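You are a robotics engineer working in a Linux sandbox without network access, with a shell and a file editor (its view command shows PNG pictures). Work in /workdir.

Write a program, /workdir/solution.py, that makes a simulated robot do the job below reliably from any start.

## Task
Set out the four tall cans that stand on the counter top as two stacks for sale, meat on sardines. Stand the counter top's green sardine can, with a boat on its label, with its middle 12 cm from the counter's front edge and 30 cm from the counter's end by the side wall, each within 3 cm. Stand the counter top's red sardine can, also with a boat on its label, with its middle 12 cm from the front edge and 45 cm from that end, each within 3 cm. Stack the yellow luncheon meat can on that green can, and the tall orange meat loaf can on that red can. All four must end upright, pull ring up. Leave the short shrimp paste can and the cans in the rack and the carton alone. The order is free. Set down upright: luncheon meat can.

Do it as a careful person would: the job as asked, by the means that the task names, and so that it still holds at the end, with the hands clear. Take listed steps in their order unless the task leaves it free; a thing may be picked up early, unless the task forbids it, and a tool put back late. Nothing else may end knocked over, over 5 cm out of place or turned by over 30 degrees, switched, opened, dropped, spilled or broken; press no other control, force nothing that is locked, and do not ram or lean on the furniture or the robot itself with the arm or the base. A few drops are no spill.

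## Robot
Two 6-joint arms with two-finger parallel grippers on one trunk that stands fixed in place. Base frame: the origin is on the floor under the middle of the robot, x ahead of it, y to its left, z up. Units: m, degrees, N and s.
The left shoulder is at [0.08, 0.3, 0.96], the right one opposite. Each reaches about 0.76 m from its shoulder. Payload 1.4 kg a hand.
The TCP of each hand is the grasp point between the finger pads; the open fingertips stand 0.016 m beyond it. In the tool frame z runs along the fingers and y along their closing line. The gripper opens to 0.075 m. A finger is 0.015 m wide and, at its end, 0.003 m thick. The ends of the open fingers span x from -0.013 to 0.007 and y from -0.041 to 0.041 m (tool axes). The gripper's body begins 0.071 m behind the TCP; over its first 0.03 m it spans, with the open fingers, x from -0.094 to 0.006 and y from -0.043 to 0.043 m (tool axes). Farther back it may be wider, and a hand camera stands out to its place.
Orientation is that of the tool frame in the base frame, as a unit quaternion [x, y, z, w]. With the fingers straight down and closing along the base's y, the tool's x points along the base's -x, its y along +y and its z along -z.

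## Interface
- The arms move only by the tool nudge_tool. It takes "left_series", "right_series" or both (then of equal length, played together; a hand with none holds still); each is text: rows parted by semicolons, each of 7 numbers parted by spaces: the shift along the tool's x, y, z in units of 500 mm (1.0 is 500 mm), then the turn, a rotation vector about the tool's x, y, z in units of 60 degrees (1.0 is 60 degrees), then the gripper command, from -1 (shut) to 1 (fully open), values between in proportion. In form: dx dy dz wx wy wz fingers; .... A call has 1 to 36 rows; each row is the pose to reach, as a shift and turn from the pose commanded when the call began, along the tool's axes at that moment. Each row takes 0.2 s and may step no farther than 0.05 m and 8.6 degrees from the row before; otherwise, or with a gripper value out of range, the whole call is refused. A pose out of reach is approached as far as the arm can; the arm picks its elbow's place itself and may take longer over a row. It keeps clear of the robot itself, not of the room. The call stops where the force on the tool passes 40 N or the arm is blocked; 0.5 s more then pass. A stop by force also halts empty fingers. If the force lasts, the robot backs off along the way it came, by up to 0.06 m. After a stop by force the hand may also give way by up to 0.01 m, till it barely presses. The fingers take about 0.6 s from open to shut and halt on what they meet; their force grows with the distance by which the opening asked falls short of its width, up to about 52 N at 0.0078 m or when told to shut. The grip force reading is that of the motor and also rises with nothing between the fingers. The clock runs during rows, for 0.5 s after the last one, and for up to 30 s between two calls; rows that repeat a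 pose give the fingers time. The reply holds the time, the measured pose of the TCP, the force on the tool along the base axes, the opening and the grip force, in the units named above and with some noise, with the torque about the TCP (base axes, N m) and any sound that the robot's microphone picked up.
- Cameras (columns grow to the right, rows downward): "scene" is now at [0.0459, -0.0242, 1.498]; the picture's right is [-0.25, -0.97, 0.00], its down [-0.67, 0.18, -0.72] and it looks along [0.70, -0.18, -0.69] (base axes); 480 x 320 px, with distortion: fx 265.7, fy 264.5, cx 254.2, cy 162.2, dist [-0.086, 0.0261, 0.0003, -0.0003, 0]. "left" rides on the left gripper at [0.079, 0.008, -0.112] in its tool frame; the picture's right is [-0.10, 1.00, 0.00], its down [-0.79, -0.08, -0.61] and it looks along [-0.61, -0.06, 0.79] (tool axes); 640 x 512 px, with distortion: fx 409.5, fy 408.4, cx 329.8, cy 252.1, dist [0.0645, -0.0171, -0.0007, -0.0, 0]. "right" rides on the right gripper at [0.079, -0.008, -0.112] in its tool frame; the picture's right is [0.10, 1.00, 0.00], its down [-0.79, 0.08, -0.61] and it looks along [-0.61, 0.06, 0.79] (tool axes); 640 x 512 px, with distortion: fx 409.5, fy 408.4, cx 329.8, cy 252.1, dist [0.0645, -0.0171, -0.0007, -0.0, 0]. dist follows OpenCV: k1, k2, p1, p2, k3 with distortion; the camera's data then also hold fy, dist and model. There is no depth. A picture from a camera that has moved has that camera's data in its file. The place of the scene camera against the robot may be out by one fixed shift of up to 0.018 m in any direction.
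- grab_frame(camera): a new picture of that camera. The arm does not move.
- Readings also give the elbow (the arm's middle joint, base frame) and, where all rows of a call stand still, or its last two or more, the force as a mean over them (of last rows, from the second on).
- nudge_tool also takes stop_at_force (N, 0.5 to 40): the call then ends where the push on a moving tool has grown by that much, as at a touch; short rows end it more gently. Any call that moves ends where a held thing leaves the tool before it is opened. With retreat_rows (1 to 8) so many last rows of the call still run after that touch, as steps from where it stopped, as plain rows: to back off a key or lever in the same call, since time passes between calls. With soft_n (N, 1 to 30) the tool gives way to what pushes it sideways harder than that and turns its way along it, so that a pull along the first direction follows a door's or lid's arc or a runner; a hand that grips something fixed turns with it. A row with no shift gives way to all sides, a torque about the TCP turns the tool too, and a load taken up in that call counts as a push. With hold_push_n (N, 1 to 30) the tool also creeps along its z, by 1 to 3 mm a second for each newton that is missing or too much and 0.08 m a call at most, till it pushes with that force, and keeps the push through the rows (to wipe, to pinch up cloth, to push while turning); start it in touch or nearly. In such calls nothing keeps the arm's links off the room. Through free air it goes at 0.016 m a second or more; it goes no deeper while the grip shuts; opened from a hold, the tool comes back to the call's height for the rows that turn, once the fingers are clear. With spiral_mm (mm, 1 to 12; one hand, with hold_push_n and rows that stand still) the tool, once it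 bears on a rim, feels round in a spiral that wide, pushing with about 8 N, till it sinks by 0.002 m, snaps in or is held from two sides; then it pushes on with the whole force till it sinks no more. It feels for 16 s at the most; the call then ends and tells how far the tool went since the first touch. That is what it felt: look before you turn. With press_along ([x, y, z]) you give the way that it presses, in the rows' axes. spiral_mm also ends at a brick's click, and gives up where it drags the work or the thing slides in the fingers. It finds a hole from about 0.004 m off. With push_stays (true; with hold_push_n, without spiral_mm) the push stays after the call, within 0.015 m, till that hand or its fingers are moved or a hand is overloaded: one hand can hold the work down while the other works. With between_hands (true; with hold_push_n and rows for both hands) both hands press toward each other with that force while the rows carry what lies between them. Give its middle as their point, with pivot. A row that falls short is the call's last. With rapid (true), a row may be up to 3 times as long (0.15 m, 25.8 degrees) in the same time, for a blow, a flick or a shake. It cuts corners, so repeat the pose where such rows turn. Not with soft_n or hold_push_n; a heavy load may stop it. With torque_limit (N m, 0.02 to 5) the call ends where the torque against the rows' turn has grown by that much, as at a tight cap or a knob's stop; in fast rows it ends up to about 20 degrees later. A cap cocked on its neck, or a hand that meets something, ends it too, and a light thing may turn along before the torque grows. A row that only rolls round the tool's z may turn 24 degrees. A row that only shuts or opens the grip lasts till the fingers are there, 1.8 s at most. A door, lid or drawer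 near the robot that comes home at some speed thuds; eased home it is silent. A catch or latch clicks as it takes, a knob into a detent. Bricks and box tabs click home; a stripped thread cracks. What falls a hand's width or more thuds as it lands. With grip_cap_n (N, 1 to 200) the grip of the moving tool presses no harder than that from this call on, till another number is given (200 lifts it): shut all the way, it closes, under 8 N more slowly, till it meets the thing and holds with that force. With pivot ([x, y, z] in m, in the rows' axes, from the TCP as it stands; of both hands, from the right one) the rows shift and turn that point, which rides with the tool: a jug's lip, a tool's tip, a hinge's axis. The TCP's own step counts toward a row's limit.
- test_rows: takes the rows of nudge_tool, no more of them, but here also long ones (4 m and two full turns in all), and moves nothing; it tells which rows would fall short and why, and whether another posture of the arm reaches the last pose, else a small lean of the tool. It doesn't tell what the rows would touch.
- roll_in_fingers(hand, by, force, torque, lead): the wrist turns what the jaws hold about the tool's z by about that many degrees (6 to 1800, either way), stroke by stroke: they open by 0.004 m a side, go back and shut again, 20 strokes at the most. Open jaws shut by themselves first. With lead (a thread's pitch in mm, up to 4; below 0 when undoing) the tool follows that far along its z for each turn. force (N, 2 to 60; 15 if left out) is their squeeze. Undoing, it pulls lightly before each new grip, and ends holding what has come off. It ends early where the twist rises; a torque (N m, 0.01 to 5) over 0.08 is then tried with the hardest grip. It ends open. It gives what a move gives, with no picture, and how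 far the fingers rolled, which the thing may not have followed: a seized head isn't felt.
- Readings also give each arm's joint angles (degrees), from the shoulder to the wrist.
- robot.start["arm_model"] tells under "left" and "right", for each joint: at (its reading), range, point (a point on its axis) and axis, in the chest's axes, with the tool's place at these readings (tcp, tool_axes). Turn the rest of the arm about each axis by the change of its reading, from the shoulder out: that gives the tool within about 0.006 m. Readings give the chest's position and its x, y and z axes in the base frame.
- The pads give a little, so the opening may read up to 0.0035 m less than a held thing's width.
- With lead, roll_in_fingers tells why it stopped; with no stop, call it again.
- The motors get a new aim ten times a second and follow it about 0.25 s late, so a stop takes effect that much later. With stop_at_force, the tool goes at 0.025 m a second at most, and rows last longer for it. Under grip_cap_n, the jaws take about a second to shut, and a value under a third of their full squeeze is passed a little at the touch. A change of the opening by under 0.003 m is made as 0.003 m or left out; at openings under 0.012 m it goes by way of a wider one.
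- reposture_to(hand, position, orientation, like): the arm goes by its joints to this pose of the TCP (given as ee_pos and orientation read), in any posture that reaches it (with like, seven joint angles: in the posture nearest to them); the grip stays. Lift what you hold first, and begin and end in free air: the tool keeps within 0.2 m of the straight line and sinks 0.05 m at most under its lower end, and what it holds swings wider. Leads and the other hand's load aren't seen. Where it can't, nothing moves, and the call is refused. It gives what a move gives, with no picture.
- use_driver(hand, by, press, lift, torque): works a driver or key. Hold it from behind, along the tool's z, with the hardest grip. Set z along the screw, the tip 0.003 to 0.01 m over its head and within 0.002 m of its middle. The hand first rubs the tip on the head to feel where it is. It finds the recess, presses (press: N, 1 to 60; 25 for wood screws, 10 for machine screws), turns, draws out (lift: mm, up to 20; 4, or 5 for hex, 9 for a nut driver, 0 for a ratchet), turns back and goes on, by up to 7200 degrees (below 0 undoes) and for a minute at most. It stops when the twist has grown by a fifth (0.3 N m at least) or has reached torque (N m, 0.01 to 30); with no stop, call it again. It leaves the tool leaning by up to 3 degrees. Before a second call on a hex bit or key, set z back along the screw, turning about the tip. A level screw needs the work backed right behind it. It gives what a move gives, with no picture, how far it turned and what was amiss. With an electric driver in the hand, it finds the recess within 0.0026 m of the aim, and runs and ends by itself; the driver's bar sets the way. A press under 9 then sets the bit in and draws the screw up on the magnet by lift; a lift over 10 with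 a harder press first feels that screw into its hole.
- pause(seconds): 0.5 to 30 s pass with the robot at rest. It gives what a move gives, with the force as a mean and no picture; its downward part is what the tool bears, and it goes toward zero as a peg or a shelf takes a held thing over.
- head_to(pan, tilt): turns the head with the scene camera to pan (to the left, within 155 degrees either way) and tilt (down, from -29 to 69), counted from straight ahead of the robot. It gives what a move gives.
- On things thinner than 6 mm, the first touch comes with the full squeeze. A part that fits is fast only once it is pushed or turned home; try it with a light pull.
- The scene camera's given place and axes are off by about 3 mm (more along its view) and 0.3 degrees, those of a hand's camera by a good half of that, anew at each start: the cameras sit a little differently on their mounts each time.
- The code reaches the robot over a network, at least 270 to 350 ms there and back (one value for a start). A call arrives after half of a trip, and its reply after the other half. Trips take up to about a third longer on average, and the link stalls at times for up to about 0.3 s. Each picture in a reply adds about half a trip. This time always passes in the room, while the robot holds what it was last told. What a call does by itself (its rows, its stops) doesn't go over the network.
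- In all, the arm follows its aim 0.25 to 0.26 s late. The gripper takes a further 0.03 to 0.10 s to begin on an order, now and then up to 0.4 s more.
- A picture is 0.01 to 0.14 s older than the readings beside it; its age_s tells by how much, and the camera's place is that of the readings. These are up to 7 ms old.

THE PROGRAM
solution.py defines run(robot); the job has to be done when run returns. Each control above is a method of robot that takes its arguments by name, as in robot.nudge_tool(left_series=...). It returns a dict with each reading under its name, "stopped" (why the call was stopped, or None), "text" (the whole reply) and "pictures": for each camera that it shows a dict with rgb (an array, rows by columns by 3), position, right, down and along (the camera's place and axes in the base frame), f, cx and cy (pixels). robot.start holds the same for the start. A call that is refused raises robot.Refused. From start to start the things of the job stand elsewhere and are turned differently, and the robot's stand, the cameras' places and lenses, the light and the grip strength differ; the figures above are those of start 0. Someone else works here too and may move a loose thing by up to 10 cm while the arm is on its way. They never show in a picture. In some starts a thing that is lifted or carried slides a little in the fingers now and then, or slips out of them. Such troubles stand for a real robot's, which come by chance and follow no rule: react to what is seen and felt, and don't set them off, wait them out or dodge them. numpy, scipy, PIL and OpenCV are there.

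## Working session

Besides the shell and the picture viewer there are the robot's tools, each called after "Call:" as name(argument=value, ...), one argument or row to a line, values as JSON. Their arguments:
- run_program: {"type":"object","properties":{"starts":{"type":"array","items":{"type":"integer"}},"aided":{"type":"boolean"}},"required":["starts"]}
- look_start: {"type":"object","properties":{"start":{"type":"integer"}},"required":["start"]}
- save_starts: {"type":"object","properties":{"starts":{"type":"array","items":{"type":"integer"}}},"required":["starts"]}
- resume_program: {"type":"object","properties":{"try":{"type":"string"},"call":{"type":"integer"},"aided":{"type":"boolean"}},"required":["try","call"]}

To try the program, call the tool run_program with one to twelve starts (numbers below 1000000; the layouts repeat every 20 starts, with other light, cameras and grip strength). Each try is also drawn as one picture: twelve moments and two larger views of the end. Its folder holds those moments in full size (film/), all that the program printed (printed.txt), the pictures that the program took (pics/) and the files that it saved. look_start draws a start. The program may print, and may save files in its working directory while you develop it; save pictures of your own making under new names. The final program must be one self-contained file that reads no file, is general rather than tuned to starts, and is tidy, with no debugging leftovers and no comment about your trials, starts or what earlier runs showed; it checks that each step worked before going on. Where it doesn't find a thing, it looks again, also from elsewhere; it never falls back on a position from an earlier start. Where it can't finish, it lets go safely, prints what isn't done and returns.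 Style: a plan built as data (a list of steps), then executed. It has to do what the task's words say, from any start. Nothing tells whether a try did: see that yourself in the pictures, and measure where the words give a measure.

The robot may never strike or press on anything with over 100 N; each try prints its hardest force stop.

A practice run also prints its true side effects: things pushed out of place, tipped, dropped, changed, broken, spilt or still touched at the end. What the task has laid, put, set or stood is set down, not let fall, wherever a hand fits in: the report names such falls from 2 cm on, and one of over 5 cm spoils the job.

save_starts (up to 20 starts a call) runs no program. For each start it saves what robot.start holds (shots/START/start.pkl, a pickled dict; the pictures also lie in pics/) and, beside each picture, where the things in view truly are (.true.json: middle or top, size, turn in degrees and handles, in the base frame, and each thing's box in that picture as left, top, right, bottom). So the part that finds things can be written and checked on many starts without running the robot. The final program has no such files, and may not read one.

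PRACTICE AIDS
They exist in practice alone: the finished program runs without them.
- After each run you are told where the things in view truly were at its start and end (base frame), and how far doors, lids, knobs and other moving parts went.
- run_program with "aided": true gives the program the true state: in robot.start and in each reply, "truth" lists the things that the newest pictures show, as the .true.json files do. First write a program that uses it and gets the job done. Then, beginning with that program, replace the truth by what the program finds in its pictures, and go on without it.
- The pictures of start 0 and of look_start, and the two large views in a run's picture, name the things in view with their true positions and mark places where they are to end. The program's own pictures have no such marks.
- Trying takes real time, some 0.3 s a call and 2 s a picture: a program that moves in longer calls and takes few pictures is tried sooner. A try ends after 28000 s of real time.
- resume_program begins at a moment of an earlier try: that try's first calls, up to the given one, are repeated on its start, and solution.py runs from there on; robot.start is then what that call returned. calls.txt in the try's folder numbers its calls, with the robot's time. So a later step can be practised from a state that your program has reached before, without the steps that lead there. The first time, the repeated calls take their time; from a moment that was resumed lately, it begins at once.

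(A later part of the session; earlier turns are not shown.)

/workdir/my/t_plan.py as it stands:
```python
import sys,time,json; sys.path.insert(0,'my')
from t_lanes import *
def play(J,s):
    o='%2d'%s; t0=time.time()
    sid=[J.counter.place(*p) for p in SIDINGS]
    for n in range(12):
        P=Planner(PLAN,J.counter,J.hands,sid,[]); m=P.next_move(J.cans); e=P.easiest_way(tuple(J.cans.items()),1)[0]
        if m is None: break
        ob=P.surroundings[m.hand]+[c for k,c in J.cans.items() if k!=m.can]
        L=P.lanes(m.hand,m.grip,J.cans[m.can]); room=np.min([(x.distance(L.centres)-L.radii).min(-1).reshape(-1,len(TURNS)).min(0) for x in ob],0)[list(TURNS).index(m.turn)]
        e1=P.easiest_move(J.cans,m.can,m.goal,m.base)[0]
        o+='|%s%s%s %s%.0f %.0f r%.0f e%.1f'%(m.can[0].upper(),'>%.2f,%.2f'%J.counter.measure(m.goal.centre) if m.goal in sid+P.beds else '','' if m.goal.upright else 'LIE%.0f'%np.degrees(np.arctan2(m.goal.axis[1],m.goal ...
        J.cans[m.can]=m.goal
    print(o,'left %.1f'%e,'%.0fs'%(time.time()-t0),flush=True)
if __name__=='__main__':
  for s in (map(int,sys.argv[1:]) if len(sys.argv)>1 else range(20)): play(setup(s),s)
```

```bash
cd /workdir && cat src/b_vision.py
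```

```text
# ---------------------------------------------------------------- seeing

class View:
    """One picture with its camera model, white-balanced by balance()."""

    def __init__(self, picture):
        self.picture = picture
        self.position = np.array(picture["position"], float)
        self.axes = np.array([picture[k] for k in ("right", "down", "along")], float)
        self.rgb = np.asarray(picture["rgb"], np.float32) / 255
        self.smooth = self.hsv = self.bleached = None

    def balance(self, seen, true):
        """Take out the colour cast, given how a known colour came out."""
        gain, glare = np.asarray(true) / np.maximum(seen, 1e-3), ramp(self.rgb[..., 0], 0.87, 1.0)
        self.rgb = self.rgb * (gain / gain.mean()).astype(np.float32)
        self.smooth = cv2.GaussianBlur(self.rgb, (0, 0), 0.6)
        self.hsv = cv2.cvtColor(self.smooth, cv2.COLOR_RGB2HSV)
        self.hsv[..., 0] -= GLARE_HUE * glare
        self.bleached = ramp(glare, 0.5, 0.85) * ramp(self.smooth[..., 2] / (self.smooth[..., 1] + 0.01), 0.78, 0.68)

    def project(self, points):
        local = (points - self.position) @ self.axes.T
        depth = np.maximum(local[..., 2], 1e-3)
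        x, y = np.clip(local[..., 0] / depth, -1.8, 1.8), np.clip(local[..., 1] / depth, -1.8, 1.8)
        k1, k2, p1, p2, k3 = self.picture.get("dist", np.zeros(5))
        r2 = x * x + y * y
        bend = 1 + r2 * (k1 + r2 * (k2 + r2 * k3))
        u = x * bend + 2 * p1 * x * y + p2 * (r2 + 2 * x * x)
        v = y * bend + 2 * p2 * x * y + p1 * (r2 + 2 * y * y)
        return np.stack([self.picture["f"] * u + self.picture["cx"],
                         self.picture.get("fy", self.picture["f"]) * v + self.picture["cy"]], axis=-1)

    @staticmethod
    def read(image, pixels):
        """The image's values at those pixels; 0 outside it."""
        count = pixels.size // 2
        sheet = np.resize(pixels.astype(np.float32), (count // 1024 + 1, 1024, 2))
        values = cv2.remap(np.asarray(image, np.float32), sheet, None, cv2.INTER_LINEAR)
        return values.reshape(-1, *image.shape[2:])[:count].reshape(pixels.shape[:-1] + image.shape[2:])

    def paint(self, image, points, value=1, border=3):
        """Fill the outline of these points in the image."""
        hull = cv2.convexHull(np.round(self.project(points)).astype(np.int32))
        cv2.fillConvexPoly(image, hull, value)
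        cv2.polylines(image, [hull], True, value, 2 * border + 1)

    def paint_can(self, image, can, value=1, border=2):
        rims = np.c_[RADIUS * heading(np.arange(0, 720, 15))[:, :2], np.repeat([-RIM_END, RIM_END], 24)]
        self.paint(image, self.on_can(can.centre, can.axis, rims), value, border)

    def visible(self, points, pixels):
        return self.read(np.ones(self.rgb.shape[:2], np.float32), pixels) > 0.99

    def like(self, name):
        """How well each pixel has that colour, from 0 to 1."""
        if name == "green":
            r, g, b = np.moveaxis(self.smooth, -1, 0)
            return (ramp((g - r) / (g + r + 0.05), 0.0, 0.09) * ramp((g - b) / (g + b + 0.05), -0.025, 0.01)
                    * ramp(r, 0.65, 0.5))
        hue, spread, least_saturation = HUES[name]
        off = np.abs((self.hsv[..., 0] - hue + 180) % 360 - 180) / spread
        return (ramp(off, 1.15, 0.7) * ramp(self.hsv[..., 1], least_saturation - 0.07, least_saturation + 0.09)
                * ramp(self.hsv[..., 2], 0.03, 0.07))

    def label(self, name, expected=None):
        """How well each pixel fits that can's label; where the can is expected, a bleached pixel fits too."""
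        colour = self.like(name)
        if expected and name in BLEACHING:
            covered = np.zeros_like(colour)
            self.paint_can(covered, expected)
            colour = np.maximum(colour, self.bleached * covered)
        return colour

    def on_can(self, centres, axes, local):
        """Points of cans, given as (toward the camera, sideways, along the axis)."""
        axes = np.broadcast_to(axes, centres.shape)
        side = unit(np.cross(axes, self.position - centres))
        frames = np.stack([np.cross(side, axes), side, axes], axis=-2)
        return centres[..., None, :] + local @ frames

    def mean_on_can(self, image, centres, axes, local):
        """Mean of the image over such points; hidden points count as 0 once they are many."""
        points = self.on_can(centres, axes, local)
        pixels = self.project(points)
        seen = self.visible(points, pixels)
        return (self.read(image, pixels) * seen).sum(-1) / np.maximum(seen.sum(-1), 0.6 * len(local))


def wall_points(across, heights):
    """Points on the half of a can's wall that faces the camera."""
    s, h = lattice(across, heights).T
    return np.stack([LABEL_RADIUS * np.sqrt(1 - s * s), LABEL_RADIUS * s, h], axis=-1)


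def climb(score, start, steps, halvings):
    """Best parameters near start, by a pattern search with shrinking steps."""
    best, steps = np.array(start, float), np.array(steps, float)
    moves = lattice(*[[0, -1, 1] if s else [0] for s in steps])
    for _ in range(8 * halvings):
        values = score(best + moves * steps)
        pick = np.argmax(values)
        best = best + moves[pick] * steps
        if pick == 0:
            steps, halvings = steps / 2, halvings - 1
            if halvings == 0:
                break
    return best, values[pick]


class SceneView(View):
    """A picture of the scene camera, which looks down on the counter."""
    BEIGE = np.array([0.61, 0.535, 0.445])

    def __init__(self, picture):
        super().__init__(picture)
        patch = self.project(lattice(np.linspace(0.42, 0.72, 20), np.linspace(-0.2, 0.3, 30), [COUNTER_Z]))
        self.balance(np.median(self.read(self.rgb, patch), axis=0), self.BEIGE)
        top = np.median(self.read(self.rgb, patch), axis=0)
        ratio = np.log(np.maximum(self.rgb, 0.02) / top)
        brightness = ratio.mean(-1)
        tint = np.linalg.norm(ratio - brightness[..., None], axis=-1)
        self.bare = ramp(tint, 0.20, 0.08) * ramp(brightness, -0.55, -0.30) * ramp(brightness, 0.38, 0.25)
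        self.white = ramp(brightness, 0.10, 0.28)

    def find_counter(self):
        """The front edge is where beige meets the blue trim; the end is where the beige stops."""
        blue = self.like("blue")
        ys = np.linspace(-0.22, 0.30, 60)

        def front_match(lines):
            edge = np.stack(np.broadcast_arrays(lines[:, :1] + lines[:, 1:] * ys, ys, COUNTER_Z), axis=-1)
            total = 0
            for gap in (0.003, 0.007, 0.012):
                inner, outer = self.project(edge + [gap, 0, 0]), self.project(edge - [gap, 0, 0])
                total = total + (self.read(blue, outer) - self.read(blue, inner)).mean(-1) / 3
            return total + self.read(self.bare, self.project(edge + [0.05, 0, 0])).mean(-1)

        lines = lattice(np.arange(0.2, 0.55, 0.004), np.arange(-0.2, 0.21, 0.02))
        (x0, slope), front_quality = climb(front_match, lines[np.argmax(front_match(lines))], (0.002, 0.01), 4)
        inward, lengthwise = unit(np.array([1, -slope, 0])), unit(np.array([slope, 1, 0]))
        front = Counter(np.array([x0, 0, COUNTER_Z]), inward, lengthwise)

        ends = np.arange(-0.60, -0.15, 0.001)
        strip = front.point(*lattice(np.linspace(0.02, 0.45, 50), ends).T).reshape(50, len(ends), 3)
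        pixels = self.project(strip)
        shade, bare = np.log(self.read(self.rgb, pixels) + 0.03), self.read(self.bare, pixels)
        step = np.linalg.norm(np.roll(shade, -4, 1) - np.roll(shade, 4, 1), axis=-1)
        end_match = (np.tanh(step / 0.2) * np.roll(bare, -14, 1) * np.roll(self.visible(strip, pixels), 6, 1)).mean(0)
        end_match[:15] = end_match[-15:] = 0
        peak = np.argmax(end_match)
        near = slice(max(peak - 8, 0), peak + 9)
        end = np.average(ends[near], weights=np.maximum(end_match[near] - 0.7 * end_match[peak], 0) + 1e-9)
        if front_quality < 1.1 or end_match[peak] < 0.3:
            return None
        return Counter(front.point(-EDGE_TRIM, end), inward, lengthwise)

    def can_match(self, colour, centres, axes, height, label):
        """High where the label, a metal end and bare counter around both fit a can there."""
        half = height / 2 * UP
        clear = half if axes[..., 2].all() else half + 0.005 * UP   # the ends of a can that lies may be seen edge-on
        facing = (unit(self.position - centres) * axes).sum(-1)
        axes = axes * np.copysign(1, facing)[:, None]
        near = heading(np.linspace(-70, 70, 7))
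        far = near * [-1, 1, 0]
        heights = np.linspace(-0.9, 0.9, 6) * half[2]
        wall = wall_points(np.linspace(-0.85, 0.85, 7), np.linspace(label[0] + 0.003, label[1] - 0.003, 7))
        lid = np.vstack([far * 0.021, far * 0.010, near * 0.016]) + clear
        rim = np.vstack([far * 0.024 + half, wall_points([-0.87, 0.87], heights), near * 0.026 - 0.9 * half])
        around = np.vstack([far * 0.033 + clear, far * 0.037 + clear, near * 0.034 - clear,
                            lattice([0.0], [-0.032, 0.032], heights)])

        def mean(image, local):
            return self.mean_on_can(image, centres, axes, local)

        coloured = mean(colour, wall)
        printed = mean(np.maximum(colour, self.white), wall)
        shape = 0.5 * (mean(self.bare, around) - mean(self.bare, rim))
        stray = 0.7 * (mean(colour, around) + mean(colour, lid)) + 0.3 * np.abs(facing) * (mean(self.bare, lid) - 0.4)
        return (printed + shape) * ramp(coloured, 0.03, 0.2) - stray

    def search(self, colour, counter, height=HEIGHT, label=(-0.040, 0.040)):
        """The best matches of a can that stands on the counter, stands on a can, or lies."""
        def placed(p, z, lies):
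            return np.c_[p[:, :2], np.full(len(p), z)], heading(p[:, 2]) if lies else UP

        def best(trials, z, lies):
            def match(p):
                return self.can_match(colour, *placed(p, z, lies), height, label)
            found, quality = climb(match, trials[np.argmax(match(trials))], (0.003, 0.003, 7 * lies), 4)
            centres, axes = placed(found[None], z, lies)
            return Can(centres[0], axes[0] if lies else UP, height), quality

        amount = cv2.GaussianBlur(colour, (0, 0), 4) * cv2.GaussianBlur(self.bare, (0, 0), 12)
        spots = counter.point(*lattice(np.arange(0, 0.53, 0.008), np.arange(0, 0.80, 0.008)).T)

        def seeds(z, count, turns):
            order = np.argsort(-self.read(amount, self.project(spots * [1, 1, 0] + z * UP)))[:count]
            return np.vstack([np.c_[spots[order, :2], np.full(count, turn)] for turn in turns])

        low, high, flat = COUNTER_Z + height / 2, COUNTER_Z + HEIGHT + height / 2, COUNTER_Z + RADIUS
        return [best(seeds(low, 900, [0]), low, False), best(seeds(high, 900, [0]), high, False),
                best(seeds(flat, 1200, range(0, 180, 20)), flat, True)]


@dataclass
class Part:
    """The part of a can that a camera sees: a span of the label along its axis, and which ends."""
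    span: tuple
    ends: tuple


WHOLE, FOOT = Part((-0.0375, 0.0375), (-1, 1)), Part((-0.039, -0.005), (-1,))


class HandView(View):
    """A picture of a hand's camera.  Places in it are in the frame of that hand's readings."""
    BODY_GREY = np.array([1.0, 0.945, 0.92])

    def __init__(self, picture, tcp, tool, opening):
        super().__init__(picture)
        self.tcp, self.tool, self.half_opening = tcp, tool, opening / 2
        self.fingers, self.body = np.zeros((2,) + self.rgb.shape[:2], np.float32)
        for side in (-1, 1):
            self.paint(self.fingers, tcp + (FINGER + [0, self.half_opening, 0]) * [1, side, 1] @ tool.T)
        self.paint(self.body, tcp + lattice([0.007, -0.02], [-0.07, 0.07], [-0.062, -0.09]) @ tool.T)
        plate = lattice([0.006], np.linspace(-0.02, 0.02, 30), np.linspace(-0.080, -0.072, 8))
        self.balance(np.median(self.read(self.rgb, self.project(tcp + plate @ tool.T)), axis=0), self.BODY_GREY)
        self.coarse_edges, self.fine_edges = self.edge_tensor(1.8), self.edge_tensor(0.9)

    def hide(self, can):
        """Leave out what that can covers."""
        self.paint_can(self.body, can)

    def visible(self, points, pixels):
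        between_fingers = np.abs((points - self.tcp) @ self.tool[:, 1]) < self.half_opening + 0.002
        return (super().visible(points, pixels) & (self.read(self.body, pixels) < 0.5)
                & (between_fingers | (self.read(self.fingers, pixels) < 0.5)))

    def edge_tensor(self, blur):
        """Products of the colour gradients (uu, uv, vv), relative to the brightness around."""
        smooth = cv2.GaussianBlur(self.rgb, (0, 0), blur)
        level = (cv2.GaussianBlur(self.rgb, (0, 0), 9).mean(-1, keepdims=True) + 0.15) / np.hypot(blur, 1)
        dv, du = np.gradient(smooth, axis=(0, 1)) / level
        return np.stack([(du * du).sum(-1), (du * dv).sum(-1), (dv * dv).sum(-1)], axis=-1)

    def label_maps(self, name, expected=None):
        """The label's colour, and the same with the print on it filled in."""
        colour = self.label(name, expected)
        patches = cv2.morphologyEx((colour > 0.5).astype(np.uint8), cv2.MORPH_OPEN, np.ones((2, 2), np.uint8))
        filled = np.zeros_like(colour)
        for contour in cv2.findContours(patches, cv2.RETR_EXTERNAL, cv2.CHAIN_APPROX_SIMPLE)[0]:
            cv2.fillConvexPoly(filled, cv2.convexHull(contour), 1)
        return colour, cv2.GaussianBlur(0.3 * colour + 0.7 * filled, (0, 0), 1)

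    def label_match(self, maps, centres, axes, part=WHOLE):
        """High where the colour fills that part of a can's label and ends at its border."""
        colour, filled = maps
        across, heights = np.linspace(-0.87, 0.87, 6), np.linspace(*part.span, 7)
        beside = lattice([0.003], RADIUS * np.array([-1.35, -1.1, 1.1, 1.35]), heights)
        beyond = wall_points(across, np.outer(part.ends, [0.043, 0.047, 0.056]).ravel())
        return (self.mean_on_can(filled, centres, axes, wall_points(across, heights))
                - 0.6 * self.mean_on_can(filled, centres, axes, beside)
                - 0.6 * self.mean_on_can(colour, centres, axes, beyond))

    def edge_strength(self, tensor, curves):
        """How clearly an edge runs along the curves at each of their points, and which points are in view."""
        pixels = self.project(curves)
        tu, tv = np.moveaxis(unit(np.gradient(pixels, axis=-2)), -1, 0)
        uu, uv, vv = np.moveaxis(self.read(tensor, pixels), -1, 0)
        crossing = np.sqrt(np.maximum(tv * tv * uu - 2 * tu * tv * uv + tu * tu * vv, 0))
        running = np.sqrt(np.maximum(tu * tu * uu + 2 * tu * tv * uv + tv * tv * vv, 0))
        return (crossing - running) / (crossing + running + 0.2), self.visible(curves, pixels)

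    def edge_match(self, tensor, centres, axes, part):
        """Mean edge strength along a can's two sides, its label's ends and its rims."""
        count = 14
        sight = self.position - centres
        height = (sight * axes).sum(-1)[:, None]
        grazing = np.arccos(np.clip(LABEL_RADIUS / np.linalg.norm(np.cross(axes, sight), axis=-1), 0, 1))[:, None]
        arc, ones = np.radians(np.linspace(-62, 62, count)), np.ones((len(centres), count))
        curves = [(side * grazing, LABEL_RADIUS, np.linspace(*part.span, count)) for side in (-1, 1)]
        for end in part.ends:
            curves.append((arc, LABEL_RADIUS, end * LABEL_END))
            curves.append((arc + np.pi * (part == WHOLE) * (end * height > HEIGHT / 2), RIM_RADIUS, end * RIM_END))
        local = np.stack([np.stack([r * np.cos(a) * ones, r * np.sin(a) * ones, h * ones], axis=-1)
                          for a, r, h in curves], axis=1)
        points = self.on_can(centres, axes, local.reshape(len(centres), -1, 3)).reshape(local.shape)
        strength, seen = self.edge_strength(tensor, points)
        strength = np.where(seen, strength, 0.2).mean(-1)
        return 0.54 * strength[:, :2].mean(-1) + 0.46 * strength[:, 2:].mean(-1)

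    def fit(self, name, expected, shifts, swings, doubts, part=WHOLE):
        """Best pose of a can that may be off by three shifts (depth first) and two swings, each within its doubt."""
        maps, doubts, middle = self.label_maps(name, expected), np.array(doubts), np.mean(part.span)
        distance = np.linalg.norm(expected.centre - self.position)
        pixel = distance / self.picture["f"]

        def poses(p):
            axes = Rotation.from_rotvec(p[:, 3:] @ swings, degrees=True).apply(expected.axis)
            return expected.centre + p[:, :3] @ shifts + middle * (expected.axis - axes), axes, part

        def surprise(p):
            return 0.008 * ((p / doubts) ** 2).sum(-1)

        def by_colour(p):
            return self.label_match(maps, *poses(p)) - surprise(p)

        def by_edges(tensor):
            return lambda p: self.edge_match(tensor, *poses(p)) + 0.3 * self.label_match(maps, *poses(p)) - surprise(p)

        def grid(spans, steps):
            return lattice(*[step * np.arange(-round(span / step), round(span / step) + 1)
                             for span, step in zip(spans, steps)])

        trials = grid(3 * doubts * [0, 1, 1, 0.7, 0], (1, 0.003, 0.003, 7, 1))
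        around = grid(np.minimum(2.5 * doubts, (0.04, 0.006, 0.008, 4, 0)),
                      (0.025 * distance, 2 * pixel, 2 * pixel, 2, 1))
        trials = np.vstack([around, around + trials[np.argmax(by_colour(trials))]])
        values = by_edges(self.coarse_edges)(trials)
        steps = np.array([0.008 * distance, pixel, pixel, 0.8, 2])
        results = []
        for _ in range(4):
            start = trials[np.argmax(values)]
            values[(np.abs(trials - start)[:, :3] < (0.03 * distance, 0.003, 0.002)).all(-1)] = -1
            start, _ = climb(by_edges(self.coarse_edges), start, steps, 1)
            results.append(climb(by_edges(self.fine_edges), start, steps / 2, 3))
        best = poses(max(results, key=lambda result: result[1])[0][None])
        label, edges = self.label_match(maps, *best)[0], self.edge_match(self.fine_edges, *best)[0]
        return Can(best[0][0], best[1][0]) if label > 0.12 and edges + 0.3 * label > 0.33 else None

    def shows(self, name, can):
        """Whether that can is still about there."""
        centres = can.centre + lattice(*[[-0.004, 0, 0.004]] * 3)
        return self.label_match(self.label_maps(name, can), centres, can.axis).max() > 0.3

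    def locate(self, name, expected, doubt, part=WHOLE, swing=3):
        """The can of that colour, if it is where it is expected or a few times that doubt away."""
        along = unit(expected.centre + np.mean(part.span) * expected.axis - self.position)
        side = unit(np.cross(expected.axis, along))
        return self.fit(name, expected, np.array([along, side, np.cross(along, side)]), np.array([along, side]),
                        (0.7 * doubt, doubt, doubt, swing, 0.8 * swing), part)

    def locate_held(self, name, expected, slide):
        """The can between the shut fingers, where it mostly slides (by about that much) and swings in their plane."""
        closing = self.tool[:, 1]
        centre = expected.centre - closing * ((expected.centre - self.tcp) @ closing)
        axis = unit(expected.axis - closing * (expected.axis @ closing))
        along = unit(np.cross(closing, np.cross(centre - self.position, closing)))
        return self.fit(name, Can(centre, axis), np.array([along, closing, np.cross(along, closing)]),
                        np.array([closing, along]), (0.005, 0.0015, slide, 9, 2))

    def locate_rim(self, expected):
        """A standing can of which little more than the top rim is in the picture; good only sideways."""
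        along = unit((expected.top - self.position) * [1, 1, 0])
        shifts = np.array([along, np.cross(UP, along), UP])
        half = np.array([heading(np.linspace(75, 130, 16)) * RADIUS + RIM_END * UP,
                         heading(np.linspace(0, 70, 16)) * LABEL_RADIUS + LABEL_END * UP,
                         heading(79) * LABEL_RADIUS + np.outer(np.linspace(0.018, LABEL_END, 16), UP)])
        outline = np.vstack([half, half * [1, -1, 1]])

        def match(p):
            points = self.on_can(expected.centre + p @ shifts, UP, outline.reshape(-1, 3))
            strength, seen = (values.reshape(len(p), 2, -1) for values in
                              self.edge_strength(self.fine_edges, points.reshape(len(p), *outline.shape)))
            return (((strength * seen).sum(-1) / (seen.sum(-1) + 6)).mean(-1)
                    - 0.008 * ((p / [0.002, 0.005, 0.0015]) ** 2).sum(-1))

        trials = lattice(np.linspace(-0.004, 0.004, 9), np.linspace(-0.012, 0.012, 61), np.linspace(-0.003, 0.003, 7))
        best, quality = climb(match, trials[np.argmax(match(trials))], (0.0005, 0.0002, 0.0005), 2)
        return Can(expected.centre + best @ shifts, UP) if quality > 0.11 else None

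    def ring_match(self, can, end):
        """How clearly the straight edges of a pull ring show on that end of the can; None if it is hidden."""
        edges = np.linspace(RING_EDGES[:, 0], RING_EDGES[:, 1], 10, axis=1)
        turns = Rotation.from_rotvec(np.outer(np.arange(0, 360, 4), UP), degrees=True).as_matrix()
        middles = lattice(*[np.linspace(-0.003, 0.003, 7)] * 2, [LABEL_END])
        local = (edges.reshape(-1, 3) @ turns)[:, None] + middles[:, None]
        points = self.on_can(can.centre, end, local.reshape(-1, 3)).reshape(-1, *edges.shape)
        strength, seen = self.edge_strength(self.fine_edges, points)
        return strength.mean(-1).min(-1).max() if seen.mean() > 0.9 else None

    def search(self, name, counter):
        """The can anywhere on the counter, standing or lying, or None.

        The carton has a like colour and is left out.  As the hand's tilt is not well known, nor is a can's height.
        """
        self.paint(self.body, counter.carton(), border=30)
        maps = self.label_maps(name)
        amount = cv2.GaussianBlur(maps[1] * (1 - self.body), (0, 0), 8)
        spots = counter.point(*lattice(np.arange(0, 0.53, 0.008), np.arange(0, 0.80, 0.008)).T)
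        spots = np.vstack([spots + error * UP for error in np.linspace(-0.04, 0.04, 9)])
        guesses = []
        for axis, z in [(UP, HEIGHT / 2), (UP, 1.5 * HEIGHT)] + [(heading(a), RADIUS) for a in range(0, 180, 20)]:
            centres = spots[np.argsort(-self.read(amount, self.project(spots + z * UP)))[:3000]] + z * UP
            match = self.label_match(maps, centres, axis)
            guesses.append((match.max() + 0.08 * axis[2], Can(centres[np.argmax(match)], axis)))
        match, guess = max(guesses, key=lambda guess: guess[0])
        seen = self.locate(name, guess, 0.025, swing=5) if match > 0.5 else None
        if seen is None:
            return None
        label = self.on_can(seen.centre, seen.axis, wall_points(np.linspace(-1, 1, 7), np.linspace(-0.05, 0.05, 9)))
        return seen if self.visible(label, self.project(label)).mean() > 0.85 else None
```

```bash
cd /workdir && cat my/dbg.py my/edit.py my/replay.py my/t_202.py; ls runs | tail -60; ls my
```

```text
# ---- development wrapper (not part of the final program)
import pickle as _pk, traceback as _tb, copy as _cp
_LOG = []
_run = run
MOST_MOVES = 16
DROP = False
HARD = False
def _pr(*a):
    open('trace.txt', 'a').write(' '.join(map(str, a)) + '\n')
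def _mm(v): return np.round(np.asarray(v) * 1000, 1).tolist()
class _Spy:
    def __init__(s, r):
        s.r = r; s.start = r.start; s.Refused = r.Refused; s.true = {}; s.tilt = {}; s.t = 0; s.held = None; s.corner = None
        s.upd(r.start)
    def upd(s, rep):
        s.t = rep.get('time_s', s.t)
        T = rep.get('truth') or []
        boats = sorted([t for t in T if t['name'].startswith('boat')], key=lambda t: t['centre'][1])
        for t in T:
            n = t['name']
            if n == 'counter top': s.corner = np.array(t['top']) - [0.282, 0.618, 0]
            if n.startswith('boat'):
                if 'green' not in s.true or 'red' not in s.true:
                    if len(boats) < 2: continue
                    k = 'green' if t is boats[0] else 'red'
                else:
                    k = min(('green', 'red'), key=lambda k: np.linalg.norm(s.true[k] - t['centre']))
                    if s.held in ('green', 'red') and np.linalg.norm(s.true[k] - t['centre']) > 0.004: k = s.held
            elif n.startswith('lunch'): k = 'yellow'
            elif n.startswith('meat'): k = 'orange'
            else: continue
            if k in s.true and k != s.held and (np.linalg.norm(s.true[k] - t['centre']) > 0.003 or abs(s.tilt[k] - t['tilt']) > 3):
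                _say('   TRUE moved', k, _mm(s.true[k]), '->', _mm(t['centre']), t['tilt'])
            s.true[k] = np.array(t['centre']); s.tilt[k] = t['tilt']
    def __getattr__(s, name):
        f = getattr(s.r, name)
        def call(**kw):
            rep = f(**kw); s.upd(rep)
            if HARD:
                for cam, pic in (rep.get('pictures') or {}).items():
                    pic['rgb'] = np.clip(pic['rgb'] * _GAIN[cam], 0, 255).astype(np.uint8)
            _LOG.append((name, kw, {k: v for k, v in rep.items() if k != 'pictures'}))
            return rep
        return call
_S = [None]
_GAIN = dict(scene=1, left=1, right=1); _BLIND = []
_spot = Job.spot
Job.spot = lambda self, name, *a: name not in _BLIND and _spot(self, name, *a)
_swh = Job.spot_with_hand
def _swh2(self, hand, name):
    last = self.cans.get(name); r = _swh(self, hand, name); S = _S[0]; c = self.cans.get(name)
    _pr('LOOKOUT', hand.side, name, r, 'kept' if c is last else (_mm(c.centre - S.true.get(name, 0)), c.upright))
    return r
Job.spot_with_hand = _swh2
def _say(*a):
    _pr('%.0fs' % (_S[0].t if _S[0] else 0), *a); print('%.0fs' % (_S[0].t if _S[0] else 0), *a)
_fit = HandView.fit
def _fit2(self, name, expected, *a):
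    r = _fit(self, name, expected, *a); S = _S[0]
    can, ql, qe = self.last
    _LOG.append(('fit', dict(picture=self.picture, tcp=self.tcp, tool=self.tool, opening=2 * self.half_opening, name=name, expected=(expected.centre, expected.axis), args=a[:3], part=(a[3].span, a[3].ends) if len(a) > 3 else None,
                             body=self.body > 0.5, found=(can.centre, can.axis), q=(ql, qe), true=_cp.deepcopy(S.true), tilt=dict(S.tilt), t=S.t, ok=r is not None), None))
    _pr('  fit', name, 'OK' if r else 'NONE', 'd', _mm(can.centre - expected.centre), 'tilt', np.round(np.degrees(can.axis[:2]), 1).tolist(), 'q %.2f %.2f' % (ql, qe), 'vs true', _mm(can.centre - S.true[name]) if name in S.true else '', S.tilt.get(name))
    return r
HandView.fit = _fit2
_follow = Hand.follow
def _follow2(self, path, free=True):
    p0 = self.pose()
    try: _follow(self, path, free)
    finally:
        p = self.pose()
        _pr('%.0fs' % _S[0].t, self.side, 'move', _mm(path.tcp[-1] - p0.tcp), 'err', _mm(p.tcp - path.tcp[-1]), np.round(Rotation.from_matrix(p.tool @ path.tool[-1].T).as_rotvec(degrees=True), 1).tolist(), 'shift', _mm(self.shift), 'op', self.opening, '' if free else 'NF')
Hand.follow = _follow2
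_rim = HandView.locate_rim
def _rim2(self, expected):
    r = _rim(self, expected); S = _S[0]
    _LOG.append(('rim', dict(picture=self.picture, tcp=self.tcp, tool=self.tool, opening=2 * self.half_opening, expected=(expected.centre, expected.axis), body=self.body > 0.5, found=r and (r.centre, r.axis), true=_cp.deepcopy(S.true), t=S.t), None))
    _pr('  rim', _mm(r.centre - expected.centre) if r else 'NONE')
    return r
HandView.locate_rim = _rim2
_glance = Job.glance
def _glance2(self, names, least=0.0):
    before = dict(self.cans); seen = _glance(self, names, least); S = _S[0]
    _LOG.append(('scene', dict(names=list(names), least=least, counter=(self.counter.corner, self.counter.inward, self.counter.lengthwise), before={k: (c.centre, c.axis) for k, c in before.items()}, picture=self.scene.picture, true=_cp.deepcopy(S.true), tilt=dict(S.tilt), corner=S.corner, t=S.t), None))
    _pr('GLANCE', least, 'unseen', set(names) - seen, {k: (_mm(self.counter.measure(c.centre)), int(1000 * c.centre[2])) for k, c in self.cans.items() if c is not before.get(k)})
    return seen
Job.glance = _glance2
_co = Job.check_others
def _co2(self):
    before = dict(self.cans); _co(self)
    ch = {k: (_mm(self.counter.measure(c.centre)), int(1000 * c.centre[2])) for k, c in self.cans.items() if c is not before.get(k)}
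    if ch: _pr('OTHERS', ch)
Job.check_others = _co2
_take = Job.take
def _take2(self, hand, name, grip, azimuth, *a):
    _pr('TAKE', name, hand.side, 'az', azimuth, 'pitch', round(np.degrees(np.arctan2(-grip.axis[0], -grip.axis[2]))))
    _take(self, hand, name, grip, azimuth, *a)
Job.take = _take2
_mis = Job.misplacement
def _mis2(self, hand, base):
    e = _mis(self, hand, base); S = _S[0]; c = hand.pose().carry(hand.held); u = self.cans[base]
    if S.true: _pr('  MIS', _mm(e), 'foot off', _mm(c.foot + e - u.top), 'centre off', _mm(c.centre + e - u.top - UP * HEIGHT / 2), 'true', _mm(S.true[self.carried] - S.true[base] - UP * HEIGHT), S.tilt[self.carried])
    else: _pr('  MIS', _mm(e), 'foot off', _mm(c.foot + e - u.top))
    return e
Job.misplacement = _mis2
_att = Job.attempt
def _att2(self, purpose, action, *a):
    def act(*a):
        try: action(*a)
        except Trouble as t: _pr('TROUBLE', purpose, t); raise
    return _att(self, purpose, act, *a)
Job.attempt = _att2
_setf = Hand.set_fingers
def _setf2(self, c):
    S = _S[0]
    if c < 0 and S.true and self.fingers > 0: S.held = min(S.true, key=lambda k: np.linalg.norm(S.true[k] - self.read_pose().tcp))
    b = S.true.get(S.held); bt = S.tilt.get(S.held)
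    _setf(self, c)
    if S.held: _pr('FINGERS', c, S.held, _mm(b), bt, '->', _mm(S.true[S.held]), S.tilt[S.held], 'op', self.opening, 'twist', np.round(Rotation.from_matrix(self.twist).as_rotvec(degrees=True), 1).tolist())
    if c > 0: S.held = None
Hand.set_fingers = _setf2
_ring = HandView.ring_match
def _ring2(self, can, end):
    r = _ring(self, can, end); _say('RING', r and round(float(r), 3))
    return r
HandView.ring_match = _ring2
_put = Job.put; _drops = [0]
def _put2(self, hand, goal, base=None):
    S = _S[0]; _pr('PUT', self.carried, _mm(self.counter.measure(goal.centre)), goal.axis.round(2), base)
    if any(t > 60 for t in S.tilt.values()): _drops[0] = 9
    if DROP and base and _drops[0] < 4:
        _drops[0] += 1; _say('DROP', self.carried); p = hand.pose()
        d = unit((goal.centre - p.tcp) * [1, 1, 0]); hand.go(p.shifted(0.09 * UP)); p = hand.pose()
        hand.go(p.shifted(-0.02 * d)); rows = ';'.join('%f %f %f 0 0 0 %d' % (*(d * 0.02 * k @ hand.aim.tool / 0.5), 1 if k > 1 else -1) for k in (1, 2, 3, 4))
        hand.readings.update(self.robot.nudge_tool(**{hand.side + '_series': rows})); hand.aim = hand.read_pose(); hand.set_fingers(-1)
    _put(self, hand, goal, base)
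Job.put = _put2
def run(robot):
    S = _S[0] = _Spy(robot)
    if HARD:
        v = View(robot.start['pictures']['scene']); level = np.median(v.read(v.rgb, v.project(lattice(np.linspace(0.42, 0.72, 20), np.linspace(-0.2, 0.3, 30), [COUNTER_Z])))[:, 0])
        mode = int(v.rgb.sum()) % 3
        if mode == 0: _GAIN['scene'] = 0.98 / level
        if mode == 1: _GAIN['left'] = _GAIN['right'] = 1.5
        if mode == 2: _BLIND.append('orange')
        print('MODE', _GAIN, _BLIND)
    try: _run(S)
    except Exception: print(_tb.format_exc()[-900:])
    finally:
        if S.corner is not None and len(S.true) == 4:
            T = S.true
            print('END t %.0f green' % S.t, _mm((T['green'] - S.corner - [0.12, 0.30, 0])[:2]), 'red', _mm((T['red'] - S.corner - [0.12, 0.45, 0])[:2]), 'y-g', _mm(T['yellow'] - T['green']), 'o-r', _mm(T['orange'] - T['red']), list(S.tilt.values()))
        _pk.dump(_LOG, open('log.pkl', 'wb'))
def edit(p,*pairs):
    s=open(p).read()
    for a,b in pairs:
        assert s.count(a)==1,(p,a,s.count(a))
        s=s.replace(a,b)
    open(p,'w').write(s)
import sys, json, glob, numpy as np
from PIL import Image
sys.path.insert(0,'/workdir/my')
from sol import *
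def load(p):
    d=json.load(open(p[:-4]+'.json')); d['rgb']=np.array(Image.open(p).convert('RGB')); return d
if __name__=='__main__':
    run=sys.argv[1]
    ps=sorted(glob.glob(f'runs/{run}/pics/*_scene.png'))
    c=None
    for p in ps[:5]:
        c=SceneView(load(p)).find_counter() or c
    for p in ps[int(sys.argv[2]):]:
        v=SceneView(load(p))
        print(p.split('/')[-1])
        for n in sys.argv[3:]:
            print('  ',n,[(np.round(np.array(c.measure(k.centre))*1000).tolist(),round(float(q),2)) for k,q in v.search(v.like(n),c)])
def handview(p):
    d=load(p); side='left' if 'left' in p else 'right'; s=1 if side=='left' else -1
    C=np.array([[-0.10*s,1,0],[-0.79,-0.08*s,-0.61],[-0.61,-0.06*s,0.79]]); C=Rotation.from_matrix(C).as_matrix()
    A=np.array([d[k] for k in ('right','down','along')]); tool=Rotation.from_matrix(A.T@C).as_matrix()
    tcp=np.array(d['position'])-tool@[0.079,0.008*s,-0.112]
    return HandView(d,tcp,tool,0.075)
import sys,pickle; sys.path.insert(0,'my')
from t_plan import *
L=pickle.load(open('runs/026_start202/log.pkl','rb')); f=[e[1] for e in L if e[0]=='scene'][-1]
J=setup(2); J.counter=Counter(*f['counter']); J.scene=SceneView(f['picture']); J.cans={k:Can(*c,height=SHORT_HEIGHT if k=='short' else HEIGHT) for k,c in f['before'].items()}; J.rough=set()
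for n in NAMES: J.spot(n)
for k,c in J.cans.items(): print(k,c.centre.round(3),c.axis.round(2),c.ring_known)
print([np.round(J.counter.measure(s.centre),2).tolist() for s in J.sidings()])
y=J.cans['yellow']
for h in J.hands:
    for g,kind in zip(grips_for(y,y),END_GRIPS):
        ln=Lanes(h,g,y); ok=ln.effort<HOPELESS
        print(h.side,kind,TURNS[ok],ln.effort[ok].round(1),{k:ln.hindrance(c)[ok].round(1).tolist() for k,c in [*J.cans.items(),('counter',J.counter)] if k!='yellow' and ln.hindrance(c)[ok].any()})
sid=J.sidings(); P=Planner(PLAN,J.counter,J.hands,sid,[])
print([P.easiest_way(tuple(J.cans.items()),d)[0] for d in (1,2)])
for s in sid:
    e,m=P.easiest_move(J.cans,'green',s); print('green ->',np.round(J.counter.measure(s.centre),2),round(e,1),m and m.hand.side)
    if m:
        C={**J.cans,'green':s}
        for b in P.beds:
            e2,m2=P.easiest_move(C,'yellow',b)
            if m2:
                C2={**C,'yellow':b}; best=min([(P.easiest_move(C2,'yellow',t)[0],np.round(J.counter.measure(t.centre),2).tolist()) for t in sid])
                print('    bed',np.round(J.counter.measure(b.centre),2),b.axis.round(1),round(e2,1),best,round(P.easiest_way(tuple(C2.items()),0)[0],1))
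play(J,2)
009_start18
010_start13
010_start17
010_start19
010_start20
010_start21
010_start25
010_start34
010_start36
011_start34
012_start34
013_start34
014_start11
014_start2
014_start3
014_start8
015_start11
015_start15
015_start3
015_start8
016_start12
016_start18
016_start23
016_start35
016_start6
017_start40
017_start41
017_start45
017_start47
017_start53
017_start54
017_start56
017_start57
018_start12
018_start18
018_start23
018_start35
019_start100
019_start101
019_start102
019_start103
019_start104
019_start105
019_start106
019_start107
019_start108
019_start109
025_start10
025_start107
025_start252
025_start270
025_start278
025_start296
026_start107
026_start200
026_start201
026_start202
026_start213
026_start216
026_start217
a.png
b.png
bad.py
build.sh
cols.py
dbg.py
edit.py
ends.pkl
exp1.py
exp2.py
exp3.py
exp_look.py
exphead.py
explib.py
extra.py
fits.py
gainset.pkl
hue.pkl
kin.py
lag.py
m0.png
m12.png
m16.png
m4.png
m8.png
maps.py
mk_scenes.py
o107.png
o107b.png
p1.txt
p2.txt
refit.pkl
refit.py
replay.py
rings.py
rings2.py
sc.py
scenes.pkl
sheet.py
show.py
sol.py
t_202.py
t_end.py
t_err.py
t_expo.py
t_fric.py
t_gain.py
t_gl.py
t_hand.py
t_hue.py
t_lane.py
t_lanes.py
t_lie.py
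t_lie2.py
t_lie3.py
t_look.py
t_ly.py
t_plan.py
t_plan2.py
t_reach.py
t_rim.py
t_ring.py
t_sc2.py
t_sc3.py
t_scene.py
t_tilt.py
tri.py
vis.py
w1.py
w2.py
w3.py
w4.py
watchset.py
z.png
zoom.py
```

```bash
cd /workdir && cp -r src old/src6 && grep -n -E "TAKE|TROUBLE|TRUE|GLANCE|OTHERS|PUT" runs/026_start201/trace.txt | head -50; sed -n 1,45p runs/026_start201/trace.txt | cut -c1-190; cat my/t_plan.py; cat my/t_lane.py | head -40
```

```text
4:GLANCE 0.0 unseen set() {'green': ([183.6, 233.9], 963), 'red': ([190.1, 527.3], 963), 'yellow': ([242.4, 321.1], 963), 'orange': ([221.8, 433.1], 963)}
5:TAKE orange left az 22.5 pitch 55
8:GLANCE 0.008 unseen {'orange'} {}
19:PUT orange [120.0, 300.0] [0. 0. 1.] None
34:GLANCE 0.0 unseen set() {'green': ([184.0, 234.2], 963), 'red': ([190.5, 527.3], 963), 'yellow': ([243.8, 320.7], 963), 'orange': ([122.4, 300.6], 963)}
35:TAKE red left az -30.0 pitch 55
48:PUT red [120.0, 450.0] [0. 0. 1.] None
64:GLANCE 0.0 unseen set() {'green': ([184.0, 234.2], 963), 'yellow': ([244.1, 321.1], 963), 'orange': ([122.4, 300.6], 963), 'red': ([128.8, 449.5], 963)}
65:TAKE orange left az -30.0 pitch 55
78:PUT orange [128.8, 449.5] [0. 0. 1.] red
81:TROUBLE move the meat loaf can the left hand stopped: stopped in row 8 (left hand): the held thing left the tool; the commanded pose is now the measured one
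85:GLANCE 0.0 unseen set() {'green': ([184.0, 234.2], 963), 'yellow': ([243.9, 321.5], 963), 'red': ([128.8, 449.5], 963), 'orange': ([144.4, 304.4], 963)}
86:TAKE orange left az -45.0 pitch 55
87:182s    TRUE moved red [467.0, 126.0, 964.0] -> [471.0, 70.0, 964.0] 0
92:188s    TRUE moved red [471.0, 70.0, 964.0] -> [475.0, 65.0, 965.0] 3
95:191s    TRUE moved red [475.0, 65.0, 965.0] -> [485.0, 49.0, 971.0] 26
99:197s    TRUE moved red [487.0, 49.0, 971.0] -> [503.0, 37.0, 968.0] 50
100:197s    TRUE moved orange [482.0, -17.0, 964.0] -> [483.0, -20.0, 964.0] 0
102:TROUBLE move the meat loaf can the left hand fell short of its aim
103:200s    TRUE moved red [503.0, 37.0, 968.0] -> [515.0, 67.0, 947.0] 90
106:GLANCE 0.0 unseen set() {'green': ([184.0, 234.6], 963), 'yellow': ([244.3, 320.4], 963), 'red': ([178.2, 389.4], 947), 'orange': ([145.1, 300.6], 963)}
107:TAKE red left az 7.5 pitch -45
113:TROUBLE move the red sardine can its pull ring is at the other end
115:GLANCE 0.0 unseen set() {'green': ([184.0, 234.2], 963), 'yellow': ([243.9, 320.4], 963), 'red': ([177.9, 389.0], 947), 'orange': ([145.1, 300.2], 963)}
116:TAKE orange left az -60.0 pitch 62
129:PUT orange [120.0, 620.0] [0. 0. 1.] None
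144:GLANCE 0.0 unseen set() {'green': ([184.0, 233.9], 963), 'yellow': ([243.9, 320.4], 963), 'red': ([177.9, 389.0], 947), 'orange': ([122.3, 618.2], 963)}
145:TAKE red left az -7.5 pitch 135
155:PUT red [120.0, 130.0] [ 0. -1.  0.] None
167:GLANCE 0.0 unseen set() {'green': ([184.0, 233.9], 963), 'yellow': ([244.3, 320.4], 963), 'orange': ([122.3, 618.2], 963), 'red': ([127.3, 129.5], 947)}
168:TAKE red right az 7.5 pitch 55
181:PUT red [120.0, 450.0] [0. 0. 1.] None
195:GLANCE 0.0 unseen set() {'green': ([183.6, 233.9], 963), 'yellow': ([244.3, 320.4], 963), 'orange': ([122.3, 618.2], 963), 'red': ([120.7, 463.6], 963)}
196:TAKE green right az 30.0 pitch 55
209:PUT green [120.0, 300.0] [0. 0. 1.] None
225:GLANCE 0.0 unseen set() {'yellow': ([243.8, 320.4], 963), 'orange': ([122.3, 618.2], 963), 'red': ([120.7, 463.6], 963), 'green': ([123.5, 305.9], 963)}
226:TAKE yellow left az -75.0 pitch 55
243:PUT yellow [123.5, 305.9] [0. 0. 1.] green
269:GLANCE 0.0 unseen set() {'orange': ([122.6, 618.6], 963), 'red': ([120.7, 463.6], 963), 'yellow': ([126.9, 304.8], 1051)}
270:TAKE orange left az -15.0 pitch 55
283:PUT orange [120.7, 463.6] [0. 0. 1.] red
287:TROUBLE move the meat loaf can the left hand stopped: stopped in row 8 (left hand): the held thing left the tool; the commanded pose is now the measured one
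292:GLANCE 0.0 unseen set() {'red': ([120.7, 463.6], 963), 'yellow': ([126.9, 304.8], 1051), 'orange': ([194.3, 625.1], 947)}
293:TAKE red right az 30.0 pitch 55
306:PUT red [190.0, 130.0] [0. 0. 1.] None
322:GLANCE 0.0 unseen set() {'yellow': ([127.6, 304.4], 1051), 'orange': ([194.3, 624.4], 947), 'red': ([203.0, 126.1], 963)}
323:TAKE orange left az -7.5 pitch 122
334:PUT orange [100.0, 540.0] [ 0. -1.  0.] None
349:GLANCE 0.0 unseen set() {'yellow': ([127.6, 304.4], 1051), 'red': ([203.0, 126.1], 963), 'orange': ([96.0, 533.8], 947)}
350:TAKE orange left az 15.0 pitch 68
4s left move [59.7, -123.2, 85.8] err [-0.3, -0.4, -0.5] [0.2, -0.1, -0.1] shift [0.0, 0.0, 0.0] op 0.075 
6s right move [0.0, 0.0, 115.7] err [-1.3, 0.4, 2.3] [0.0, 0.0, 0.0] shift [0.0, 0.0, 0.0] op 0.075 
10s right move [-77.2, 66.7, 117.7] err [0.0, 0.1, -0.6] [-0.3, -0.2, 0.1] shift [0.0, 0.0, 0.0] op 0.075 
GLANCE 0.0 unseen set() {'green': ([183.6, 233.9], 963), 'red': ([190.1, 527.3], 963), 'yellow': ([242.4, 321.1], 963), 'orange': ([221.8, 433.1], 963)}
TAKE orange left az 22.5 pitch 55
24s left move [132.5, -268.9, -75.1] err [-0.3, 0.5, 1.1] [-0.3, 0.3, 0.0] shift [0.0, 0.0, 0.0] op 0.075 
  fit orange OK d [1.7, -25.1, 10.0] tilt [-1.9, 2.8] q 0.91 0.32 vs true [3.1, -12.1, 9.7] 0
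GLANCE 0.008 unseen {'orange'} {}
28s left move [42.5, -6.3, -15.1] err [-0.2, -1.0, 1.2] [-0.3, -0.2, 0.0] shift [-0.7, 23.0, -9.0] op 0.075 
  fit orange OK d [-0.8, 3.6, 0.7] tilt [-1.5, 0.4] q 0.95 0.32 vs true [0.6, 16.6, 0.5] 0
31s left move [32.4, 18.9, -18.8] err [0.1, -0.4, -1.6] [0.0, 0.1, -0.1] shift [0.4, 18.9, -9.8] op 0.075 
  fit orange OK d [0.5, 1.3, -0.4] tilt [0.3, 0.5] q 0.95 0.32 vs true [2.0, 14.3, -0.7] 0
34s left move [25.3, 12.2, -12.5] err [-0.3, 1.0, -2.2] [0.2, 0.2, 0.1] shift [-0.1, 17.4, -9.3] op 0.075 
  fit orange OK d [-1.2, 0.4, 0.4] tilt [-0.0, 0.1] q 0.92 0.36 vs true [0.3, 13.4, 0.2] 0
38s left move [32.3, 13.1, -15.8] err [-1.2, 0.6, 1.0] [-0.2, -0.2, 0.1] shift [1.1, 17.0, -9.8] op 0.075 
FINGERS -1 orange [560.0, 111.0, 964.0] 0 -> [560.0, 112.0, 964.0] 0 op 0.0524 twist [-2.1, 0.0, 2.7]
  fit orange OK d [-2.4, 0.9, 0.2] tilt [-1.7, -1.2] q 0.89 0.34 vs true [-1.1, 13.1, -0.1] 0
46s left move [0.0, 0.0, 24.0] err [1.2, -0.5, 4.3] [-0.0, -0.3, -0.0] shift [3.8, 16.0, -10.1] op 0.0524 
PUT orange [120.0, 300.0] [0. 0. 1.] None
  fit orange OK d [-0.4, 1.2, -0.5] tilt [-0.6, -0.3] q 0.88 0.35 vs true [1.9, 11.2, 1.5] 0
52s left move [-104.4, -137.3, -3.7] err [1.7, -1.7, -2.6] [-0.1, -0.1, 0.2] shift [3.8, 16.0, -10.1] op 0.0524 
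  fit orange OK d [-0.3, 0.5, -0.2] tilt [-0.1, 0.1] q 0.90 0.42 vs true [-0.4, 5.2, 4.1] 3
56s left move [-0.6, 2.4, -5.3] err [0.1, 0.2, -0.9] [0.1, 0.0, -0.2] shift [3.8, 16.0, -10.1] op 0.0515 NF
57s left move [-0.1, -0.2, -3.1] err [-0.0, 0.1, 1.0] [0.2, -0.1, 0.1] shift [3.8, 16.0, -10.1] op 0.0515 NF
58s left move [0.0, -0.1, -5.0] err [0.3, -0.1, 1.3] [-0.3, -0.1, -0.2] shift [3.8, 16.0, -10.1] op 0.0515 NF
59s left move [-0.3, 0.1, -5.3] err [-0.1, -0.7, 3.5] [-0.2, -0.3, 0.0] shift [3.8, 16.0, -10.1] op 0.0515 NF
61s left move [0.1, 0.7, -7.5] err [0.5, 0.8, 4.4] [-0.1, -0.1, 0.2] shift [3.8, 16.0, -10.1] op 0.0512 NF
62s left move [-0.5, -0.8, -8.4] err [2.0, -2.7, 8.7] [-0.6, -1.3, -0.3] shift [3.8, 16.0, -10.1] op 0.0512 NF
63s left move [-2.0, 2.7, -12.7] err [4.4, -1.9, 12.9] [-1.1, -1.7, -0.2] shift [3.8, 16.0, -10.1] op 0.0512 NF
64s left move [0.0, 0.0, -2.0] err [0.7, 0.0, 2.8] [-0.2, -0.2, 0.1] shift [3.8, 16.0, -10.1] op 0.0512 NF
FINGERS 1 orange [461.0, -17.0, 965.0] 3 -> [461.0, -20.0, 964.0] 0 op 0.075 twist [-2.1, 1.5, 2.7]
69s left move [0.0, 0.0, 110.0] err [-0.4, 1.5, -0.8] [0.2, 0.6, -0.1] shift [3.8, 16.0, -10.1] op 0.075 NF
74s left move [-171.6, 354.3, 31.9] err [-0.9, 0.4, 2.8] [0.4, 0.3, -0.3] shift [3.8, 16.0, -10.1] op 0.075 
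GLANCE 0.0 unseen set() {'green': ([184.0, 234.2], 963), 'red': ([190.5, 527.3], 963), 'yellow': ([243.8, 320.7], 963), 'orange': ([122.4, 300.6], 963)}
TAKE red left az -30.0 pitch 55
81s left move [109.7, -52.4, -78.6] err [2.0, 1.7, -0.6] [-0.0, -0.0, 0.4] shift [3.8, 16.0, -10.1] op 0.075 
  fit red OK d [9.9, 3.2, 0.4] tilt [-3.5, -4.0] q 0.90 0.37 vs true [11.9, 18.3, 0.2] 0
84s left move [44.8, -24.6, -22.1] err [-0.3, -1.0, 0.3] [0.0, 0.2, -0.3] shift [-4.1, 16.4, -10.4] op 0.075 
  fit red OK d [-2.1, -1.6, 1.2] tilt [-1.7, -0.4] q 0.90 0.36 vs true [-0.1, 13.4, 1.0] 0
87s left move [29.0, -19.3, -17.4] err [0.6, 0.3, -0.5] [0.1, 0.0, 0.1] shift [-1.6, 18.7, -11.6] op 0.075 
  fit red OK d [-1.6, -0.5, 0.7] tilt [-1.9, 0.7] q 0.92 0.35 vs true [0.4, 14.6, 0.5] 0
90s left move [21.2, -14.4, -12.6] err [-1.8, -0.2, -2.0] [-0.2, 0.3, -0.3] shift [0.0, 19.4, -12.3] op 0.075 
  fit red OK d [-0.7, -0.7, -0.3] tilt [-0.3, 0.1] q 0.90 0.39 vs true [1.2, 14.4, -0.6] 0
94s left move [32.2, -18.5, -16.7] err [-0.2, 0.3, 2.6] [0.5, -0.2, -0.0] shift [0.7, 20.1, -12.0] op 0.075 
FINGERS -1 red [528.0, 203.0, 964.0] 0 -> [529.0, 204.0, 964.0] 0 op 0.0518 twist [0.9, 1.5, -1.3]
import sys,time,json; sys.path.insert(0,'my')
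from t_lanes import *
def play(J,s):
    o='%2d'%s; t0=time.time()
    sid=[J.counter.place(*p) for p in SIDINGS]
    for n in range(12):
        P=Planner(PLAN,J.counter,J.hands,sid,[]); m=P.next_move(J.cans); e=P.easiest_way(tuple(J.cans.items()),1)[0]
        if m is None: break
        ob=P.surroundings[m.hand]+[c for k,c in J.cans.items() if k!=m.can]
        L=P.lanes(m.hand,m.grip,J.cans[m.can]); room=np.min([(x.distance(L.centres)-L.radii).min(-1).reshape(-1,len(TURNS)).min(0) for x in ob],0)[list(TURNS).index(m.turn)]
        e1=P.easiest_move(J.cans,m.can,m.goal,m.base)[0]
        o+='|%s%s%s %s%.0f %.0f r%.0f e%.1f'%(m.can[0].upper(),'>%.2f,%.2f'%J.counter.measure(m.goal.centre) if m.goal in sid+P.beds else '','' if m.goal.upright else 'LIE%.0f'%np.degrees(np.arctan2(m.goal.axis[1],m.goal.axis[0])),m.hand.side[0],np.degrees(np.arctan2(-m.grip.axis[0],-m.grip.axis[2])),m.turn,room*1000,e1)
        J.cans[m.can]=m.goal
    print(o,'left %.1f'%e,'%.0fs'%(time.time()-t0),flush=True)
if __name__=='__main__':
  for s in (map(int,sys.argv[1:]) if len(sys.argv)>1 else range(20)): play(setup(s),s)
import sys,time,json; sys.path.insert(0,'my')
from sol import *
from t_scene import names
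import pickle
np.set_printoptions(linewidth=200,suppress=True,precision=0)
s=int(sys.argv[1])
class R: start=pickle.load(open(f'shots/{s}/start.pkl','rb'))
T=json.load(open(f'shots/{s}/pics/000_scene.true.json'))['things']
fl=[t for t in T if 'front flap' in t['name']]; ct=[t for t in T if t['name']=='counter top']
c=np.array(ct[0]['top'][:2]) if ct else np.array(fl[0]['centre'][:2])-[0.023,0.25]
J=Job(R); J.counter=Counter(np.r_[c-[0.282,0.618],0.92],np.array([1.,0,0]),np.array([0,1.,0]))
for h in J.hands:
    p=J.park_pose(h); h.readings[h.side+'_ee_pos']=p.tcp; h.readings[h.side+'_orientation']=Rotation.from_matrix(p.tool).as_quat()
J.cans={k:standing(t['centre']) for k,t in names(T).items()}
for st in PLAN[:2]: J.cans[st.can]=st.goal(J)
h=J.hands[1]; az=np.arange(0,76,7.5); print(az, J.cans['yellow'])
for g in ((55,.014),(45,0.014)):
  P=holding(grip_at(*g),J.cans['yellow'],az)
  for d in (0,0.02,0.04,0.07,0.11,0.16):
    print(g,d,J.room(h,P.back(d),J.obstacles(h,{'yellow'}))*1000, np.degrees(h.solve(P.back(d))[0][5]))
```

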